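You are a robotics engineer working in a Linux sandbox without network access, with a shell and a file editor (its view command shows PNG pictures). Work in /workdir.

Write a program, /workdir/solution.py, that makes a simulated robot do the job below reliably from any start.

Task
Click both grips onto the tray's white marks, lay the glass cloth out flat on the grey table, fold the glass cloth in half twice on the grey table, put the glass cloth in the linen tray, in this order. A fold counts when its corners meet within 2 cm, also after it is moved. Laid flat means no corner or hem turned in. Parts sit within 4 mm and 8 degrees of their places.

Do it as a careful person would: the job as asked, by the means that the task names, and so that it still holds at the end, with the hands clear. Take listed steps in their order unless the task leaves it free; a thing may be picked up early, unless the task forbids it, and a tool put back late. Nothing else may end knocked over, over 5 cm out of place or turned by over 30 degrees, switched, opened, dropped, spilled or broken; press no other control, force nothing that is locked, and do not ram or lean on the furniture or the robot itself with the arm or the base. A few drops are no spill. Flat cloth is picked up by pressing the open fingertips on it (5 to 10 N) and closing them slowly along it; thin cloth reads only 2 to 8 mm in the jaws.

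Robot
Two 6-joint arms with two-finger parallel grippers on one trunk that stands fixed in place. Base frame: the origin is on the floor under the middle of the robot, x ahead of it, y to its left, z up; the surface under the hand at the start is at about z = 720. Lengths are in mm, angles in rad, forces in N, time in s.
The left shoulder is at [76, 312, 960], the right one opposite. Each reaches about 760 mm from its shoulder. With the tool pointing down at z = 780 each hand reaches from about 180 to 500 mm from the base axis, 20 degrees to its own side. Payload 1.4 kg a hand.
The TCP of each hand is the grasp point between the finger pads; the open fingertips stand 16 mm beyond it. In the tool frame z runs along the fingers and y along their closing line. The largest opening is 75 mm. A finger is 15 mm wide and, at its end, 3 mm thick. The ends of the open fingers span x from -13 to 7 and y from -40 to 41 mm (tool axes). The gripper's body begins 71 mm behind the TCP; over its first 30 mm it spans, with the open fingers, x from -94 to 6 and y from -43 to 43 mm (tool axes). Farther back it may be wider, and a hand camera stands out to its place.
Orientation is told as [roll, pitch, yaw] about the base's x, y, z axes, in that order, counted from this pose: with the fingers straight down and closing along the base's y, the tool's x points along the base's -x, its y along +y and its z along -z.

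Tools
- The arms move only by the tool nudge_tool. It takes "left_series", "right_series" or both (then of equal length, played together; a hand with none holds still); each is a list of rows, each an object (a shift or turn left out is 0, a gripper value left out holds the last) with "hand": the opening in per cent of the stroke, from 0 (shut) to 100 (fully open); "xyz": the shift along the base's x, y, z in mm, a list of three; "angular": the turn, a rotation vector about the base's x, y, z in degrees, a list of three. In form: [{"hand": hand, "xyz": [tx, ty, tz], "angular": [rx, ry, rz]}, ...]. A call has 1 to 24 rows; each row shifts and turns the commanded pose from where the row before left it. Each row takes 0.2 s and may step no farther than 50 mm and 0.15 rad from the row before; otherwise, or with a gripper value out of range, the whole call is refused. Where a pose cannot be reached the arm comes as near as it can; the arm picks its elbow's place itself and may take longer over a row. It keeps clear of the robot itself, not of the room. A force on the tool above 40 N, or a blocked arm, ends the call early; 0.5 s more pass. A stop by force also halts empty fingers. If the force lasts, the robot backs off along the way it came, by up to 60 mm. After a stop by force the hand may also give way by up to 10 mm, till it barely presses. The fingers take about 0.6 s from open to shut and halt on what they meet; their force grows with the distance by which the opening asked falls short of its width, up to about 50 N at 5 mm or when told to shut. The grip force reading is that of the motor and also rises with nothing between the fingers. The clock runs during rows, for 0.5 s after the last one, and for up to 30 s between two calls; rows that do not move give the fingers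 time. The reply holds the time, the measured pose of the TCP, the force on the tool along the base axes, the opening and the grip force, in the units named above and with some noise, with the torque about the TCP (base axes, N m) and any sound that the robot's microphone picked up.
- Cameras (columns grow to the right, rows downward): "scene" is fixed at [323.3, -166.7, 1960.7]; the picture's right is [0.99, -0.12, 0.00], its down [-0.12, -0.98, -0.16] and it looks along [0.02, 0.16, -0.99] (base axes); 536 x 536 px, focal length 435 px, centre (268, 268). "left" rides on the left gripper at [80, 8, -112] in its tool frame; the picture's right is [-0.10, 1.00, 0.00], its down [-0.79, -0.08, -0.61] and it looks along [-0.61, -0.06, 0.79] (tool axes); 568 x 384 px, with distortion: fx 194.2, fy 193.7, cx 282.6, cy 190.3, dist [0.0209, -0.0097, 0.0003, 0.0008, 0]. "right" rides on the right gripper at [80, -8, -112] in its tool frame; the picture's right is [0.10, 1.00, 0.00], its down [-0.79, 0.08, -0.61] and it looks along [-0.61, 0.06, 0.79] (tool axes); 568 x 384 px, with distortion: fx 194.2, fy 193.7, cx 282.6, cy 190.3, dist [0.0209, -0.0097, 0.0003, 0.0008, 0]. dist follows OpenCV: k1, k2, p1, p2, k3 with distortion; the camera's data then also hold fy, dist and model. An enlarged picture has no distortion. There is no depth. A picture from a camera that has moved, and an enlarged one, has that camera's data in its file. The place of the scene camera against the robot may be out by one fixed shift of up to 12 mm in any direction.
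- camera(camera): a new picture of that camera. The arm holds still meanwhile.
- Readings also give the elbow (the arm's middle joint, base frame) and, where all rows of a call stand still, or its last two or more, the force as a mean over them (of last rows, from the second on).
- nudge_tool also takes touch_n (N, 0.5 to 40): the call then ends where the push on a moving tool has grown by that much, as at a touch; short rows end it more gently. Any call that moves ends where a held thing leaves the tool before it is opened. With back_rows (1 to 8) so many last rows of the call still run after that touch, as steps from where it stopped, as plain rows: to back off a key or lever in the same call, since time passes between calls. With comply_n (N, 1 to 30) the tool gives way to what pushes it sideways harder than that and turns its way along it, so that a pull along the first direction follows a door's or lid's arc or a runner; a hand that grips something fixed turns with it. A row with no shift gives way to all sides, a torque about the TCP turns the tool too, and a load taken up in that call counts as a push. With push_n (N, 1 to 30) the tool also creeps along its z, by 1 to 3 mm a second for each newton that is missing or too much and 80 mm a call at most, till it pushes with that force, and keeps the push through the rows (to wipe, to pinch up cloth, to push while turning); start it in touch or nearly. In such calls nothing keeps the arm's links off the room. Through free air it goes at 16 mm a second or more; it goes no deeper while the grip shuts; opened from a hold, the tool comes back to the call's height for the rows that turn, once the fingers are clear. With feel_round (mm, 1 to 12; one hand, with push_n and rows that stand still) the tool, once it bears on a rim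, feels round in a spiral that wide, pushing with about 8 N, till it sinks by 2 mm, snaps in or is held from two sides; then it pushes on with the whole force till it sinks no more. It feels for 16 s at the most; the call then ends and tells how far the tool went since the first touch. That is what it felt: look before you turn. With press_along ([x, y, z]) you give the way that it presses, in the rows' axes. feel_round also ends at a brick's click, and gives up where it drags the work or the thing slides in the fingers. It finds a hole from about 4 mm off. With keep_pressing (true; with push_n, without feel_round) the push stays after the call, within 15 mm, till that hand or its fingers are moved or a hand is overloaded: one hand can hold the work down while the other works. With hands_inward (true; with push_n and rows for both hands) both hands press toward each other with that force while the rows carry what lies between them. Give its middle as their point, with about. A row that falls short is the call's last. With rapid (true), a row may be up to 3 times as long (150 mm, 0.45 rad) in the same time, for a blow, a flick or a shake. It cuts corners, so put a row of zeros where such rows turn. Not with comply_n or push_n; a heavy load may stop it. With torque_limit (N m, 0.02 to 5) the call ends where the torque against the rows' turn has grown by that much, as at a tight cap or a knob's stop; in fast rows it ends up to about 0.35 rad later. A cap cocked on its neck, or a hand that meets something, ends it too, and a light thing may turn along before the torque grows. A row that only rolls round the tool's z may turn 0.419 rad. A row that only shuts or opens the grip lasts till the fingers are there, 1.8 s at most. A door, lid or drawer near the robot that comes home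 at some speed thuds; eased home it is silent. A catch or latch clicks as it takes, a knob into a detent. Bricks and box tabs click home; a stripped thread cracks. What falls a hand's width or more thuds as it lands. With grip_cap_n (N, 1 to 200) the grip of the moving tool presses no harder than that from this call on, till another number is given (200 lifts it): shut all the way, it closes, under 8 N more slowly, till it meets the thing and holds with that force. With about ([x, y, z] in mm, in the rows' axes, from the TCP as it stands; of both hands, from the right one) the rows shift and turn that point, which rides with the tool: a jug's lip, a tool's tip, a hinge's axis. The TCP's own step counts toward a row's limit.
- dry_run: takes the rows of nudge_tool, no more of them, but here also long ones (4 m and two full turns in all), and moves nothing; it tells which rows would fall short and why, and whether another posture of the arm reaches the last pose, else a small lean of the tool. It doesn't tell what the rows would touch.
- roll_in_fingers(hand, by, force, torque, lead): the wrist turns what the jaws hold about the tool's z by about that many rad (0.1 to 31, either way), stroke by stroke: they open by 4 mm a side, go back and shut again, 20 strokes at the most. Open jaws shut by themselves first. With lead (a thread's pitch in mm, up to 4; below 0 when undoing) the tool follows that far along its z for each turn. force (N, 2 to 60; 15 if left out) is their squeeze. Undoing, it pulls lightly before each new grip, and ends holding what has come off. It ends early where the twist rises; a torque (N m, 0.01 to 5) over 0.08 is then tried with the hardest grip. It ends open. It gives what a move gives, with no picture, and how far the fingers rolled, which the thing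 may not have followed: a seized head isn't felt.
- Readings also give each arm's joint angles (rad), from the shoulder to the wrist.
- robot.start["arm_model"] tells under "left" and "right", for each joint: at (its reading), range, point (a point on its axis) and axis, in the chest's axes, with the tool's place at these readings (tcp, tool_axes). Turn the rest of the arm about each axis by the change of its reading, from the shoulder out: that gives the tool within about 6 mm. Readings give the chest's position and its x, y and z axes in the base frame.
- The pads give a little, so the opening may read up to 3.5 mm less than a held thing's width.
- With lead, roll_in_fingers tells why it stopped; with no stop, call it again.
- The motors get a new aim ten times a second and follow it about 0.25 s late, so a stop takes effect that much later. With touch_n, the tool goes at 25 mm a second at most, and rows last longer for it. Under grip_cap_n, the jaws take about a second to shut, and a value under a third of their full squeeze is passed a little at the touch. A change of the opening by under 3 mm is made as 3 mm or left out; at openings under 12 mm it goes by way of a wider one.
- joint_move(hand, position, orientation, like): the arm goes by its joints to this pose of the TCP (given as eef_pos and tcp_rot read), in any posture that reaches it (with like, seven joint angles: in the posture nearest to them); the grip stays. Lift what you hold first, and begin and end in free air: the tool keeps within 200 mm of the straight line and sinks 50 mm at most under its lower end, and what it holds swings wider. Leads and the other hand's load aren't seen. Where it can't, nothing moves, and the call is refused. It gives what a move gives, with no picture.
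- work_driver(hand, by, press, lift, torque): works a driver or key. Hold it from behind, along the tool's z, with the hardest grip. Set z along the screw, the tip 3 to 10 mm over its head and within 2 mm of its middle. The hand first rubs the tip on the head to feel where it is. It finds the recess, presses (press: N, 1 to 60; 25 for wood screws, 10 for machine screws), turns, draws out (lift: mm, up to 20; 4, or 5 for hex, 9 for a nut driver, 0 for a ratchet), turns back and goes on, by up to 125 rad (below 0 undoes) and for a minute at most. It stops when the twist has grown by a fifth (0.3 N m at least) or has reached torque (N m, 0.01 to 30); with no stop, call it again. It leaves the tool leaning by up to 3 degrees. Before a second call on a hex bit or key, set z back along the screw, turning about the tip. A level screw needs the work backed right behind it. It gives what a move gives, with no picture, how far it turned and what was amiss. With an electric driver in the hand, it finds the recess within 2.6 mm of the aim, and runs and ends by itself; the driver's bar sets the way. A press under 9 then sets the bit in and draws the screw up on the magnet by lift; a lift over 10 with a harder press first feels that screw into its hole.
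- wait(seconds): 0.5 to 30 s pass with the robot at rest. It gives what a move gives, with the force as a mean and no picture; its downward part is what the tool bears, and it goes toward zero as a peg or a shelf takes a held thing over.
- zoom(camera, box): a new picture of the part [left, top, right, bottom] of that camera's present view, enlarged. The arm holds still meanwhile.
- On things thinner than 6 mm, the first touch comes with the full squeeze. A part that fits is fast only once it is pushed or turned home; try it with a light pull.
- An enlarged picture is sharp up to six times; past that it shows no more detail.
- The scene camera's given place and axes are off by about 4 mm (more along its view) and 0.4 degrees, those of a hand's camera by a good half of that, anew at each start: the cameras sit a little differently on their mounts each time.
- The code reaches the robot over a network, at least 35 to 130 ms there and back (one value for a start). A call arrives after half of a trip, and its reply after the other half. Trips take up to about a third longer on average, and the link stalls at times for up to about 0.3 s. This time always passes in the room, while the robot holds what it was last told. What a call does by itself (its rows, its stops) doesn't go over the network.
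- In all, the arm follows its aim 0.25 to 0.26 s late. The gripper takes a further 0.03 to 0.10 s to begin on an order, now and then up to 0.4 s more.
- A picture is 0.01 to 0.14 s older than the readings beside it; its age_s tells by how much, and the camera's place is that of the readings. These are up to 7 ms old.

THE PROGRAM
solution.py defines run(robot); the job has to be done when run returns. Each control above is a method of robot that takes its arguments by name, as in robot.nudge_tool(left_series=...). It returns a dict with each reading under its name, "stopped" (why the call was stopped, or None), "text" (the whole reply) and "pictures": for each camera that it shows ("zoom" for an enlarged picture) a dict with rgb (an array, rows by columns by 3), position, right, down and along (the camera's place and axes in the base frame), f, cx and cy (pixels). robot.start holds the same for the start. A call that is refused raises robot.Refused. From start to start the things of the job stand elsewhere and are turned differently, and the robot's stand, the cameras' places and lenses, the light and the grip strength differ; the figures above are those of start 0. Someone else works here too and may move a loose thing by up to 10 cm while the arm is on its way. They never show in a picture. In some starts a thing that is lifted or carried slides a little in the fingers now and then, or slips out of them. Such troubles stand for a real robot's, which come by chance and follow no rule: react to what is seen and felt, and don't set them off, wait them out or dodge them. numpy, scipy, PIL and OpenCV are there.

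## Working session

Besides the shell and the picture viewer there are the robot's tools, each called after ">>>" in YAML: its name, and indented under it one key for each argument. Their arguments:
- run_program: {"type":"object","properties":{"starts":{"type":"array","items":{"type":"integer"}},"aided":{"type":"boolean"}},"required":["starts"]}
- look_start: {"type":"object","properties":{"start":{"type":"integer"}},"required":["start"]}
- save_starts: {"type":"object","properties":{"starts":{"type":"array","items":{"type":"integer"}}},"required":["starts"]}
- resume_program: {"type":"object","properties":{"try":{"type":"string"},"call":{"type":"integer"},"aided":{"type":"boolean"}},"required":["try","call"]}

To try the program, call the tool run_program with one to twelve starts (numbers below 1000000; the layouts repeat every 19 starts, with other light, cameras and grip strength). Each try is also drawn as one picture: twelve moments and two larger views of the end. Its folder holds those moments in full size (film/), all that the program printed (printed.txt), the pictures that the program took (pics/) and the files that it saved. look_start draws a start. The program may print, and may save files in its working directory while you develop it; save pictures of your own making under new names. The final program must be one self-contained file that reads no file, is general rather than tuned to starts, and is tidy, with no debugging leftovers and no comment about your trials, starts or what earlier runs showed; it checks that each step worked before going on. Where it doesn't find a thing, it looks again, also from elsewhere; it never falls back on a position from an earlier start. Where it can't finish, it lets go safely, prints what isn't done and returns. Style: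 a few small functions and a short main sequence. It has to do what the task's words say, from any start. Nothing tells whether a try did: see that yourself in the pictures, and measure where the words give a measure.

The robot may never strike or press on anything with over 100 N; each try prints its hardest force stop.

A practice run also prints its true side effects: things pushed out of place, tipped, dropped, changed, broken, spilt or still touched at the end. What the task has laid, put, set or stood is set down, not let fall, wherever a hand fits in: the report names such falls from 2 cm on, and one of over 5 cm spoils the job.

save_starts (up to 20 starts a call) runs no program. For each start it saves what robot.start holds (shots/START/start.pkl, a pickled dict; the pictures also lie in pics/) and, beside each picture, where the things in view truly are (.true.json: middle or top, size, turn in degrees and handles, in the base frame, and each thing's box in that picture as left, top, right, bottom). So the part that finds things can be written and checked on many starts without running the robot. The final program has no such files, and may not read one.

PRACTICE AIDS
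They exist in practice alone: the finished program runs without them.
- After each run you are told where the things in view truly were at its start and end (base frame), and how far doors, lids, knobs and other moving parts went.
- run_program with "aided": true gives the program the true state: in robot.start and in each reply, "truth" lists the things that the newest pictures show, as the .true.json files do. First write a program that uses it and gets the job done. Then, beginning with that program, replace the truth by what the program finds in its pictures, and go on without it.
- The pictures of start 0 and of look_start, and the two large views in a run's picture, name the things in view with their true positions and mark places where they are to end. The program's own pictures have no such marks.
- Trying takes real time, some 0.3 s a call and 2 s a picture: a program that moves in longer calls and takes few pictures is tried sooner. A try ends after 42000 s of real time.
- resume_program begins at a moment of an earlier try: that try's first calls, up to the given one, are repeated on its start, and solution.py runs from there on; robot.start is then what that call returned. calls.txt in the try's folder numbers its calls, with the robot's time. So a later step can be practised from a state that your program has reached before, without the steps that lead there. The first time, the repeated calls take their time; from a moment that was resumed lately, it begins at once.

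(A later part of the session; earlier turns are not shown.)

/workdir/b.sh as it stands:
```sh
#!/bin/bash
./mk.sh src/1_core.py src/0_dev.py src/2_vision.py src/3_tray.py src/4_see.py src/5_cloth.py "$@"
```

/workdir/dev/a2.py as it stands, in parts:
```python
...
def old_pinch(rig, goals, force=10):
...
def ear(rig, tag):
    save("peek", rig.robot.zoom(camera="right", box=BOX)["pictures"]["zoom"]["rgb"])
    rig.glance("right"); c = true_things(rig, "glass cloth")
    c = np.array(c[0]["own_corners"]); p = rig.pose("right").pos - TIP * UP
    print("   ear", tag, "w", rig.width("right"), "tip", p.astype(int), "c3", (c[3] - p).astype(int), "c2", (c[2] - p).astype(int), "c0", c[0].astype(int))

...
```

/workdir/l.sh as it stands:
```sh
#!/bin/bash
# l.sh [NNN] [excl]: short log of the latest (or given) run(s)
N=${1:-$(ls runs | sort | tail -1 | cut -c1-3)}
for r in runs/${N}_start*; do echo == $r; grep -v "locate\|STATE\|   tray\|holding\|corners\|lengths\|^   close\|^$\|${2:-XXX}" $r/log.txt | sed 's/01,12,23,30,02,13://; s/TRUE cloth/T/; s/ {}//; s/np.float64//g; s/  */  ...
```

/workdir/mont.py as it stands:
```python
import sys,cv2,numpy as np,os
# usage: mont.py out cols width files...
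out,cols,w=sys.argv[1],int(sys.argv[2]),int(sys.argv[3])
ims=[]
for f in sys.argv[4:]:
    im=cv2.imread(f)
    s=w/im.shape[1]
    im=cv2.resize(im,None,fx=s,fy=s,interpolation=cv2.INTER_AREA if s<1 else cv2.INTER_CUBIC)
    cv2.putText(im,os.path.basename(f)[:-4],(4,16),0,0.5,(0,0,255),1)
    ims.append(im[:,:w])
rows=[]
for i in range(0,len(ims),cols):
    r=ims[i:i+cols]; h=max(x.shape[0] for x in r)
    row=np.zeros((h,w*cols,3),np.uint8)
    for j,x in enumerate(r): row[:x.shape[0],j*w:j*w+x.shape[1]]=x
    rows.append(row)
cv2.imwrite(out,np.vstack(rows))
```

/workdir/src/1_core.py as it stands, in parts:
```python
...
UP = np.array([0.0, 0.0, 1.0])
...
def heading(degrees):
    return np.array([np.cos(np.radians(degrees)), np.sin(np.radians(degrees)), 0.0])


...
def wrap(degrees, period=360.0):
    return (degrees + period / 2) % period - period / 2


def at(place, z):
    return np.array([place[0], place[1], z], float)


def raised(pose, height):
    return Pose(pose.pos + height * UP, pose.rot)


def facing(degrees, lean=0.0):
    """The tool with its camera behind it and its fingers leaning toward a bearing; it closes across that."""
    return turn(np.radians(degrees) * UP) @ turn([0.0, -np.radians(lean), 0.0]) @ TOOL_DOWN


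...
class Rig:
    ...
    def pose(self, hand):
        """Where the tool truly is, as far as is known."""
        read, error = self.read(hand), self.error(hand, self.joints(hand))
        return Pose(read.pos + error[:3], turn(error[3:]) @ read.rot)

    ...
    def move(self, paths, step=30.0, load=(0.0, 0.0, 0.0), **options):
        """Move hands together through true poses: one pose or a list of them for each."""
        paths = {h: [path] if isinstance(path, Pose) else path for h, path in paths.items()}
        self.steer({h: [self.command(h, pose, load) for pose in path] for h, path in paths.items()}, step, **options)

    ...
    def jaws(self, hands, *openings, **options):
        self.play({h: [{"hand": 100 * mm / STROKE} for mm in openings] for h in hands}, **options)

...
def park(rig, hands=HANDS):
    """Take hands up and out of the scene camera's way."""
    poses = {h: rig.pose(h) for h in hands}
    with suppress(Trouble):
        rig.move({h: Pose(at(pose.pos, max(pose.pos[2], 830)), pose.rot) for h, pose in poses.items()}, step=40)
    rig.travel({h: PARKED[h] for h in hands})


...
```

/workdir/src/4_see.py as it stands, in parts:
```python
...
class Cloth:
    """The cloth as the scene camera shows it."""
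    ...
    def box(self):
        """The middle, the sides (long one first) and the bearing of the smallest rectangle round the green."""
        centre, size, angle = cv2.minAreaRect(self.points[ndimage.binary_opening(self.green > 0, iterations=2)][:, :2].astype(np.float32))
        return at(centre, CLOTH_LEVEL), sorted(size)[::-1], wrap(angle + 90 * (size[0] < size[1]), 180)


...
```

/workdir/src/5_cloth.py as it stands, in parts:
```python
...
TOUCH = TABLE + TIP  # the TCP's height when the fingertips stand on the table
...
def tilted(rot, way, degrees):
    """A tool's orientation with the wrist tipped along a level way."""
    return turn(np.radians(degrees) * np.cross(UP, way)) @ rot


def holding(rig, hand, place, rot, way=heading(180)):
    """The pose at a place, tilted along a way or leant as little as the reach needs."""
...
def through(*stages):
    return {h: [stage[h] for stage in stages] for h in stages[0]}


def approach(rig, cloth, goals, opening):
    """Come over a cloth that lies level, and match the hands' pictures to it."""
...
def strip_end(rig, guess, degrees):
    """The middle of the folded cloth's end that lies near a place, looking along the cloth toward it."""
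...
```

View /workdir/m.png

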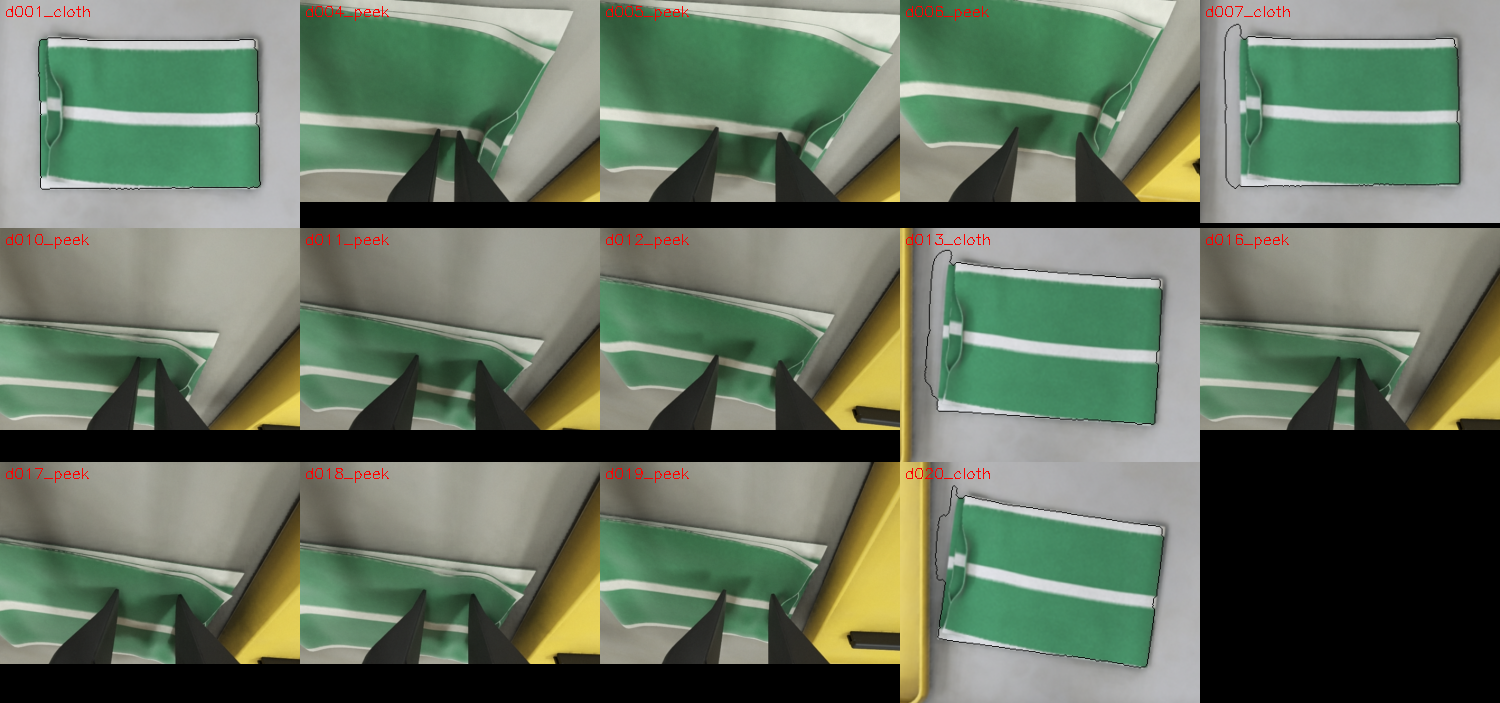

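```bash
cd /workdir; for n in 081 089 093 094; do ./l.sh $n "end \|felt\|box" | cut -c1-170; done; cat dev/r3.py | head -50
```

```text
== runs/081_start3
 T [[359, 110, 723], [364, 107, 721], [378, -387, 721], [378, -381, 729]] 0.5 734.0 [ 6.2 494.2 10. 491.4 497.4 488.3]
 pressed [[455, -367, 737]] [[359, 110, 723], [364, 107, 721], [378, -387, 721], [378, -381, 729]] 0-3 [-19 491 -6] 1-2 [-14 494 0] 0-1 [-5 3 2] 3-2 [0 6 8]
 pinched 3.9 [[453, -366, 757]] [[356, 98, 723], [361, 95, 721], [388, -396, 721], [391, -387, 739]] 0-3 [-35 485 -16] 1-2 [-27 491 0] 0-1 [-5 3 2] 3-2 [ 3 9 18]
 top [] [[356, 98, 723], [361, 95, 721], [400, -182, 869], [383, -157, 898]] 0-3 [ -27 255 -175] 1-2 [ -39 277 -148] 0-1 [-5 3 2] 3-2 [-17 25 29]
 note: 301.9 ['right hand out of reach, approached as far as the arm can: row 15 (row 15: the arm would meet the other arm; short by 13.0 mm and 0.0 rad)']
^^^^^^^^^^^^^^^^^^^^^^^^^^^^^^^^^^^^^^^^^^^^^^^^^^^^^^^^^^^^^^^^^^^^^^^^^^^^
 File "solution.py", line 221, in move
 self.steer({h: [self.command(h, pose, load) for pose in path] for h, path in paths.items()}, step, **options)
 ~~~~~~~~~~^^^^^^^^^^^^^^^^^^^^^^^^^^^^^^^^^^^^^^^^^^^^^^^^^^^^^^^^^^^^^^^^^^^^^^^^^^^^^^^^^^^^^^^^^^^^^^^^^^^
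 File "solution.py", line 216, in steer
 self.play(rows, **options)
 ~~~~~~~~~^^^^^^^^^^^^^^^^^
 File "solution.py", line 204, in play
 raise Trouble(self.now["stopped"] or "a place is out of reach")
<run_path>.Trouble: a place is out of reach
 T [[356, 99, 723], [361, 95, 721], [360, 77, 730], [364, 83, 728]] 0.27 740.0 [ 6.7 20.1 7.5 18.6 23.4 14.2]
== runs/089_start12
 T [[366, 74, 721], [377, 72, 721], [357, -424, 721], [358, -416, 732]] 0.51 735.0 [ 11.2 496.4 13.6 490.2 498.1 488.5]
 pressed [[445, 75, 738]] c0 [366 74 721] 0-3 [ 8 490 -11] 1-2 [ 20 496 0] 0-1 [-11 2 0] 3-2 [ 1 8 11]
 pinched 2.8 [[445, 71, 756]] c0 [400 80 735] 0-3 [ 44 481 3] 1-2 [ 56 485 0] 0-1 [-10 3 14] 3-2 [ 2 7 11]
 T [[394, 21, 920], [418, 23, 906], [354, -313, 721], [355, -305, 732]] 0.33 935.0 [ 27.9 388.9 13.6 378.3 390.8 376.6]
 mid [[426, -159, 856]] c0 [ 359 -210 854] 0-3 [ 4 95 122] 1-2 [ 45 176 106] 0-1 [-40 -73 27] 3-2 [ 1 8 11]
 at -66 fold [-15. 3. 2. 1. 0. -1.]
 at -58 fold [ 0. -1. -2. -3. -4. -5.]
 low [[426, -232, 795]] c0 [ 355 -270 790] 0-3 [ 0 35 58] 1-2 [ 41 109 58] 0-1 [-40 -66 11] 3-2 [ 1 8 11]
 low [] c0 [ 355 -271 789] 0-3 [ 0 34 57] 1-2 [ 41 109 58] 0-1 [-40 -67 10] 3-2 [ 1 8 11]
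 opened [] c0 [ 358 -292 736] 0-3 [ 3 13 4] 1-2 [15 33 36] 0-1 [-11 -12 -21] 3-2 [ 1 8 11]
 risen [] c0 [ 356 -292 736] 0-3 [ 1 13 4] 1-2 [17 19 17] 0-1 [-15 2 -2] 3-2 [ 1 8 11]
 T [[356, -292, 736], [371, -294, 738], [354, -313, 721], [355, -305, 732]] 0.26 749.0 [15.3 30.6 13.6 13.6 25.9 20.3]
== runs/093_start12
 T [[366, 74, 721], [377, 72, 721], [357, -424, 721], [358, -416, 732]] 0.51 735.0 [ 11.2 496.4 13.6 490.2 498.1 488.5]
 pressed [[433, -390, 738]] c0 [366 74 721] 0-3 [ 8 490 -11] 1-2 [ 20 496 0] 0-1 [-11 2 0] 3-2 [ 1 8 11]
 pinched 4.3 [[433, -388, 761]] c0 [364 56 721] 0-3 [ 0 489 -12] 1-2 [ 5 491 0] 0-1 [-11 3 0] 3-2 [-6 5 12]
 top [[438, -338, 930]] c0 [363 -82 721] 0-3 [ 3 289 -195] 1-2 [ -2 310 -179] 0-1 [-11 1 0] 3-2 [-16 22 16]
 tilt 158.24769433465087 160 67
 tilt 218.24769433465087 120 58
 mid [[440, -191, 858]] c0 [363 -82 721] 0-3 [ -6 133 -104] 1-2 [ -4 149 -91] 0-1 [-11 1 0] 3-2 [-9 17 13]
 tilt 288.2476943346509 60 47
 at -60 fold [13. 13. 12. 10. 7. 5. 4.]
 tilt 312.2476943346509 60 43
 at -36 fold [-3. -1. -2. -3. -5. -7. -8.]
 tilt 319.2476943346509 60 39
 at -29 fold [-1. -1. -2. -3. -5. -7. -9.]
 tilt 326.2476943346509 60 39
 at -22 fold [-10. -10. -10. -11. -13. -15. -17.]
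 low [] c0 [363 -82 721] 0-3 [ -8 21 -56] 1-2 [ 3 42 -49] 0-1 [-11 1 0] 3-2 [ 0 22 7]
 tilt 329.2476943346509 45 39
 opened [] c0 [362 -81 722] 0-3 [-23 -2 -15] 1-2 [ -8 34 -28] 0-1 [-11 2 1] 3-2 [ 4 38 -12]
 tilt 361.2476943346509 55 31
 tilt 371.2476943346509 90 27
 T [[362, -81, 721], [373, -83, 721], [377, -87, 753], [387, -76, 737]] 0.24 767.0 [11.2 32.5 21.8 30.1 35.8 22.4]
== runs/094_start3
 T [[359, 110, 723], [364, 107, 721], [378, -387, 721], [378, -381, 729]] 0.5 734.0 [ 6.2 494.2 10. 491.4 497.4 488.3]
 pressed [[452, -369, 738]] c0 [359 110 723] 0-3 [-19 491 -5] 1-2 [-14 494 0] 0-1 [-5 3 2] 3-2 [0 6 7]
 pinched 4.2 [[450, -367, 756]] c0 [356 96 723] 0-3 [-31 481 -18] 1-2 [-23 488 0] 0-1 [-5 2 2] 3-2 [ 3 9 20]
 top [[453, -319, 929]] c0 [360 -36 723] 0-3 [ -53 251 -159] 1-2 [ -19 316 -207] 0-1 [-5 2 2] 3-2 [ 29 67 -46]
 tilt 108.03739445114593 180 71
 tilt 165.03739445114593 160 63
 tilt 225.03739445114593 120 54
 mid [[445, -167, 856]] c0 [360 -36 723] 0-3 [-55 83 -92] 1-2 [ -9 152 -98] 0-1 [-5 2 2] 3-2 [41 71 -4]
 tilt 295.03739445114593 60 43
 at -60 fold [18. 17. 16. 15. 13. 11. 10.]
 tilt 325.03739445114593 60 35
 at -30 fold [ 2. 1. 0. 0. -3. -4. -6.]
 tilt 332.53739445114593 60 35
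 at -22 fold [ -5. -5. -6. -7. -8. -9. -10.]
 low [] c0 [360 -36 723] 0-3 [-32 -3 -29] 1-2 [ -1 45 -44] 0-1 [-5 2 2] 3-2 [ 26 50 -13]
 tilt 335.53739445114593 45 35
 opened [] c0 [360 -35 723] 0-3 [-16 -8 -9] 1-2 [ -8 47 -24] 0-1 [-5 3 2] 3-2 [ 3 58 -13]
 tilt 367.53739445114593 55 27
 tilt 377.53739445114593 90 23
 T [[360, -35, 723], [365, -38, 721], [365, -55, 753], [372, -26, 731]] 0.26 754.0 [ 6.2 36.2 37.1 17. 36.4 17.1]
def zoomed(rig, hands, tag=""):
    for h in hands:
        save("peek", rig.robot.zoom(camera=h, box=[150, 60, 420, 240])["pictures"]["zoom"]["rgb"])
    v = rig.glance("left"); c = np.array(true_things(rig, "glass cloth")[0]["own_corners"])
    if not hands: save("peek", rig.robot.zoom(camera="left", box=[170, 40, 400, 195])["pictures"]["zoom"]["rgb"])
    print("  ", tag, [rig.pose(h).pos.round().astype(int).tolist() for h in hands], "c0", c[0].astype(int), "0-3", (c[0] - c[3]).astype(int), "1-2", (c[1] - c[2]).astype(int), "0-1", (c[0] - c[1]).astype(int), "3-2", (c[3] - c[2]).astype(int))
    return c

def bear_down(rig, goals, force):
    """Press the open fingertips down till they have found the table's height and slope; gives the poses in which they rest."""
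    for _ in range(4):
        with suppress(Trouble):
            rig.press(goals, force)
        misses = [rig.rests_at(h, goal) for h, goal in goals.items()]
        print("      felt", [(round(m[0], 1), round(np.degrees(m[1]), 2)) for m in misses], [rig.now[h + "_contact_force"][2] for h in goals])
        goals = {h: Pose(at(rig.pose(h).pos, goal.pos[2]), goal.rot) for h, goal in goals.items()}
        if all(abs(slope) < 0.008 and abs(height) < 2 for height, slope in misses):
            break
    return goals


def strip_end(rig, guess, degrees, centred=False):
    """The middle of the strip's end that lies near a place, looking along the strip toward it."""
    points = grid(at(guess, CLOTH_LEVEL), (45, 110), degrees)
    green = rig.look(guess, 120).sample(points, greenness) > 0
    across = np.nonzero(green[:15].mean(0) > 0.5)[0]
    last = len(green) - 1 - green[::-1, across].argmax(0)
    print("   end", across[[0, -1]] - 110, last[::12] - 45)
    return points[int(np.median(last)), (across[0] + across[-1] - 14) // 2 if centred else 110]


def fold_two(rig, across=0.0, loop=-3, lean=25, inner=45, opening=52, roll=2.4, back=55, low=30):
    cloth = Cloth(rig)
    centre, size, line = cloth.box(); line = wrap(line - 90, 180)
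    way = heading(line - 90)
    start = at(centre - size[0] / 2 * way + across * heading(line), TOUCH)
    def over(forward, height, tilt=0):
        return {"right": holding(rig, "right", start + forward * way + height * UP, tilted(facing(line, lean), way, tilt), way)}
    goal = over(inner - opening / 2, 1, -roll)["right"]
    approach(rig, cloth, {"right": goal}, opening)
    rig.settle({"right": raised(goal, 8)}, within=1.0)
    rig.move({"right": raised(goal, 1)}, step=8)
    goals = bear_down(rig, {"right": goal}, 12); zoomed(rig, goals, "pressed")
    gather(rig, goals, 10); goal = goals["right"]
    rig.move({"right": [goal, raised(goal, 25)]}, step=15)
    zoomed(rig, goals, f"pinched {rig.width('right')}")
    rig.move(through(over(25, 100), over(25, 200), over(90, 190, 10)), step=20)
    cloth = Cloth(rig)
    tips = cloth.points[cloth.green > 0]; far = tips[(tips @ way) > (tips @ way).max() - 25].mean(0) + 12 * way
    far = strip_end(rig, far, line - 90, True)
```

```bash
cd /workdir && cat >> dev/a2.py <<'EOF'

def big_ear(rig, lateral=18, stroke=True, yaw=0, lean=15):
    cloth = Cloth(rig)
    centre, size, line = cloth.box()
    line = wrap(line - 90, 180)
    way, half = heading(line + 90), size[0] / 2
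    start = at(centre - half * way, TOUCH)
    def over(forward, height, tilt=0.0, side=lateral, yaw=0, lean=15):
        return {"right": holding(rig, "right", start + forward * way + side * heading(line) + height * UP, tilted(facing(line + yaw, lean), -way, tilt), -way)}
    approach(rig, cloth, over(19, 1, 2.4), 52)
    old_pinch(rig, over(19, 1, 2.4))
    far = strip_end(rig, centre + half * way, line + 90)
    rig.move(through(over(70, 70, yaw=yaw / 2, lean=lean), over(160, 140, yaw=yaw, lean=lean), over(half, 175, yaw=yaw, lean=lean)), step=20); ear(rig, "top")
    start = at(far - 2 * half * way, TOUCH)
    rig.move(through(over(2 * half - 150, 125, yaw=yaw, lean=lean), over(2 * half - 52, 60, yaw=yaw, lean=lean), over(2 * half - 46, 22, yaw=yaw)), step=15); ear(rig, "low")
    forward = 2 * half - 52
    rig.jaws(["right"], 14, 30, 30)
    ear(rig, "opened")
    rig.move(over(forward + 36, 16, yaw=yaw), step=10); ear(rig, "stroked")
    if stroke:
        rig.move(through(over(forward + 20, 14), over(forward + 20, 12, side=lateral - 35), over(forward + 36, 12, side=-45)), step=10); ear(rig, "ear stroked")
    rig.move({"right": raised(rig.pose("right"), 60)}, step=12)
    park(rig, ["right"])
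EOF
./x4.py a2 "lambda rig: big_ear(rig, 18)" 100_start0:4 100_start1:4
```

```text
100_start0 resume at ['157', '184.4', 's', 'nudge_tool']
100_start1 resume at ['159', '184.9', 's', 'nudge_tool']
built
```

>>> resume_program:
  try: "100_start0"
  call: 157
  aided: true

```text
start 0: the program ran to its end; ended at 226 s after 39 calls; force stops 0; side effects: none; picture: runs/106_start0/film.png
truly, at the start (base frame, mm): linen tray middle [442.0, 261.0, 740.0], turned -90.0 degrees; tray grip middle [393.0, 281.0, 736.0], turned -90.0 degrees; tray grip middle [492.0, 241.0, 736.0], turned -90.0 degrees; glass cloth middle [489.0, -268.0, 738.0], its own corners [[434.0, -154.0, 721.0], [576.0, -178.0, 721.0], [482.0, -300.0, 743.0], [325.0, -360.0, 722.0]], 30% lying open; grey table top [597.0, -61.0, 720.0], turned -90.0 degrees; linen tray top [442.0, 261.0, 725.0], turned 0.0 degrees
truly, at the end (base frame, mm): linen tray middle [442.0, 261.0, 740.0], turned -90.0 degrees; tray grip middle [393.0, 281.0, 736.0], turned -90.0 degrees; tray grip middle [492.0, 241.0, 736.0], turned -90.0 degrees; glass cloth middle [414.0, -60.0, 723.0], its own corners [[314.0, 51.0, 722.0], [322.0, 48.0, 721.0], [332.0, 45.0, 740.0], [328.0, 47.0, 737.0]], 27% lying open; grey table top [597.0, -61.0, 720.0], turned -90.0 degrees; linen tray top [442.0, 261.0, 725.0], turned 0.0 degrees
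```

```bash
cd /workdir && ./x4.py a2 "lambda rig: big_ear(rig, 37)" 100_start0:4 100_start1:4
```

```text
100_start0 resume at ['157', '184.4', 's', 'nudge_tool']
100_start1 resume at ['159', '184.9', 's', 'nudge_tool']
built
```

>>> resume_program:
  try: "100_start0"
  call: 157
  aided: true

```text
start 0: the program ran to its end; ended at 225 s after 38 calls; force stops 0; side effects: none; picture: runs/107_start0/film.png
truly, at the start (base frame, mm): linen tray middle [442.0, 261.0, 740.0], turned -90.0 degrees; tray grip middle [393.0, 281.0, 736.0], turned -90.0 degrees; tray grip middle [492.0, 241.0, 736.0], turned -90.0 degrees; glass cloth middle [489.0, -268.0, 738.0], its own corners [[434.0, -154.0, 721.0], [576.0, -178.0, 721.0], [482.0, -300.0, 743.0], [325.0, -360.0, 722.0]], 30% lying open; grey table top [597.0, -61.0, 720.0], turned -90.0 degrees; linen tray top [442.0, 261.0, 725.0], turned 0.0 degrees
truly, at the end (base frame, mm): linen tray middle [442.0, 261.0, 740.0], turned -90.0 degrees; tray grip middle [393.0, 281.0, 736.0], turned -90.0 degrees; tray grip middle [492.0, 241.0, 736.0], turned -90.0 degrees; glass cloth middle [406.0, -50.0, 724.0], its own corners [[298.0, 50.0, 722.0], [307.0, 49.0, 721.0], [314.0, 48.0, 744.0], [314.0, 49.0, 743.0]], 27% lying open; grey table top [597.0, -61.0, 720.0], turned -90.0 degrees; linen tray top [442.0, 261.0, 725.0], turned 0.0 degrees
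```

```bash
cd /workdir && ./l.sh 106 "end \|felt"; ./l.sh 107 "end \|felt"; python3 mont.py m.png 6 250 $(ls runs/106_start0/d*.png runs/107_start0/d*.png | grep -v "loc_\|d001")
```

```text
== runs/106_start0
 T [[342, 78, 722], [350, 74, 721], [351, -421, 721], [347, -410, 721]] 0.51 735.0 [ 9. 495. 11.7 488. 499.1 484. ]
 ear top w 4.8 tip [ 450 -172 893] c3 [-25 -53 -45] c2 [ -4 -50 -43] c0 [343 62 722]
 ear low w 4.8 tip [451 13 744] c3 [-76 -47 -14] c2 [-60 -61 -19] c0 [343 62 722]
 ear opened w 29.9 tip [451 13 743] c3 [-78 -44 -7] c2 [-63 -58 -18] c0 [343 62 722]
 ear stroked w 29.9 tip [452 41 737] c3 [-91 11 7] c2 [-77 -46 16] c0 [343 63 722]
 ear ear stroked w 29.9 tip [388 40 729] c3 [-60 6 6] c2 [-56 3 11] c0 [314 51 722]
 T [[314, 51, 722], [322, 48, 721], [332, 45, 740], [328, 47, 737]] 0.27 742.0 [ 8.6 21.7 5.4 20.9 26.2 17.1]
 box (array([416.4, -64.6, 722. ]), [255.2887420654297, 155.893798828125], -84.71455335617065)
== runs/107_start0
 T [[342, 78, 722], [350, 74, 721], [351, -421, 721], [347, -410, 721]] 0.51 735.0 [ 9. 495. 11.7 488. 499.1 484. ]
 ear top w 3.9 tip [ 469 -172 894] c3 [-11 -45 -66] c2 [ 3 -34 -65] c0 [345 64 722]
 ear low w 3.9 tip [470 14 744] c3 [-94 -48 -16] c2 [-82 -64 -19] c0 [345 64 722]
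 ear opened w 30.6 tip [470 13 741] c3 [-94 -47 -13] c2 [-83 -62 -16] c0 [345 64 722]
 ear stroked w 30.6 tip [470 44 737] c3 [-79 -65 5] c2 [-72 -77 -12] c0 [345 64 722]
 ear ear stroked w 30.6 tip [388 43 729] c3 [-72 5 14] c2 [-74 4 15] c0 [298 50 722]
 T [[298, 50, 722], [307, 49, 721], [314, 48, 744], [314, 49, 743]] 0.27 745.0 [ 9.1 24.1 1.4 26.4 27.3 23.1]
 box (array([408.5, -55.6, 722. ]), [252.20082092285156, 155.77870178222656], -80.04937267303467)
```

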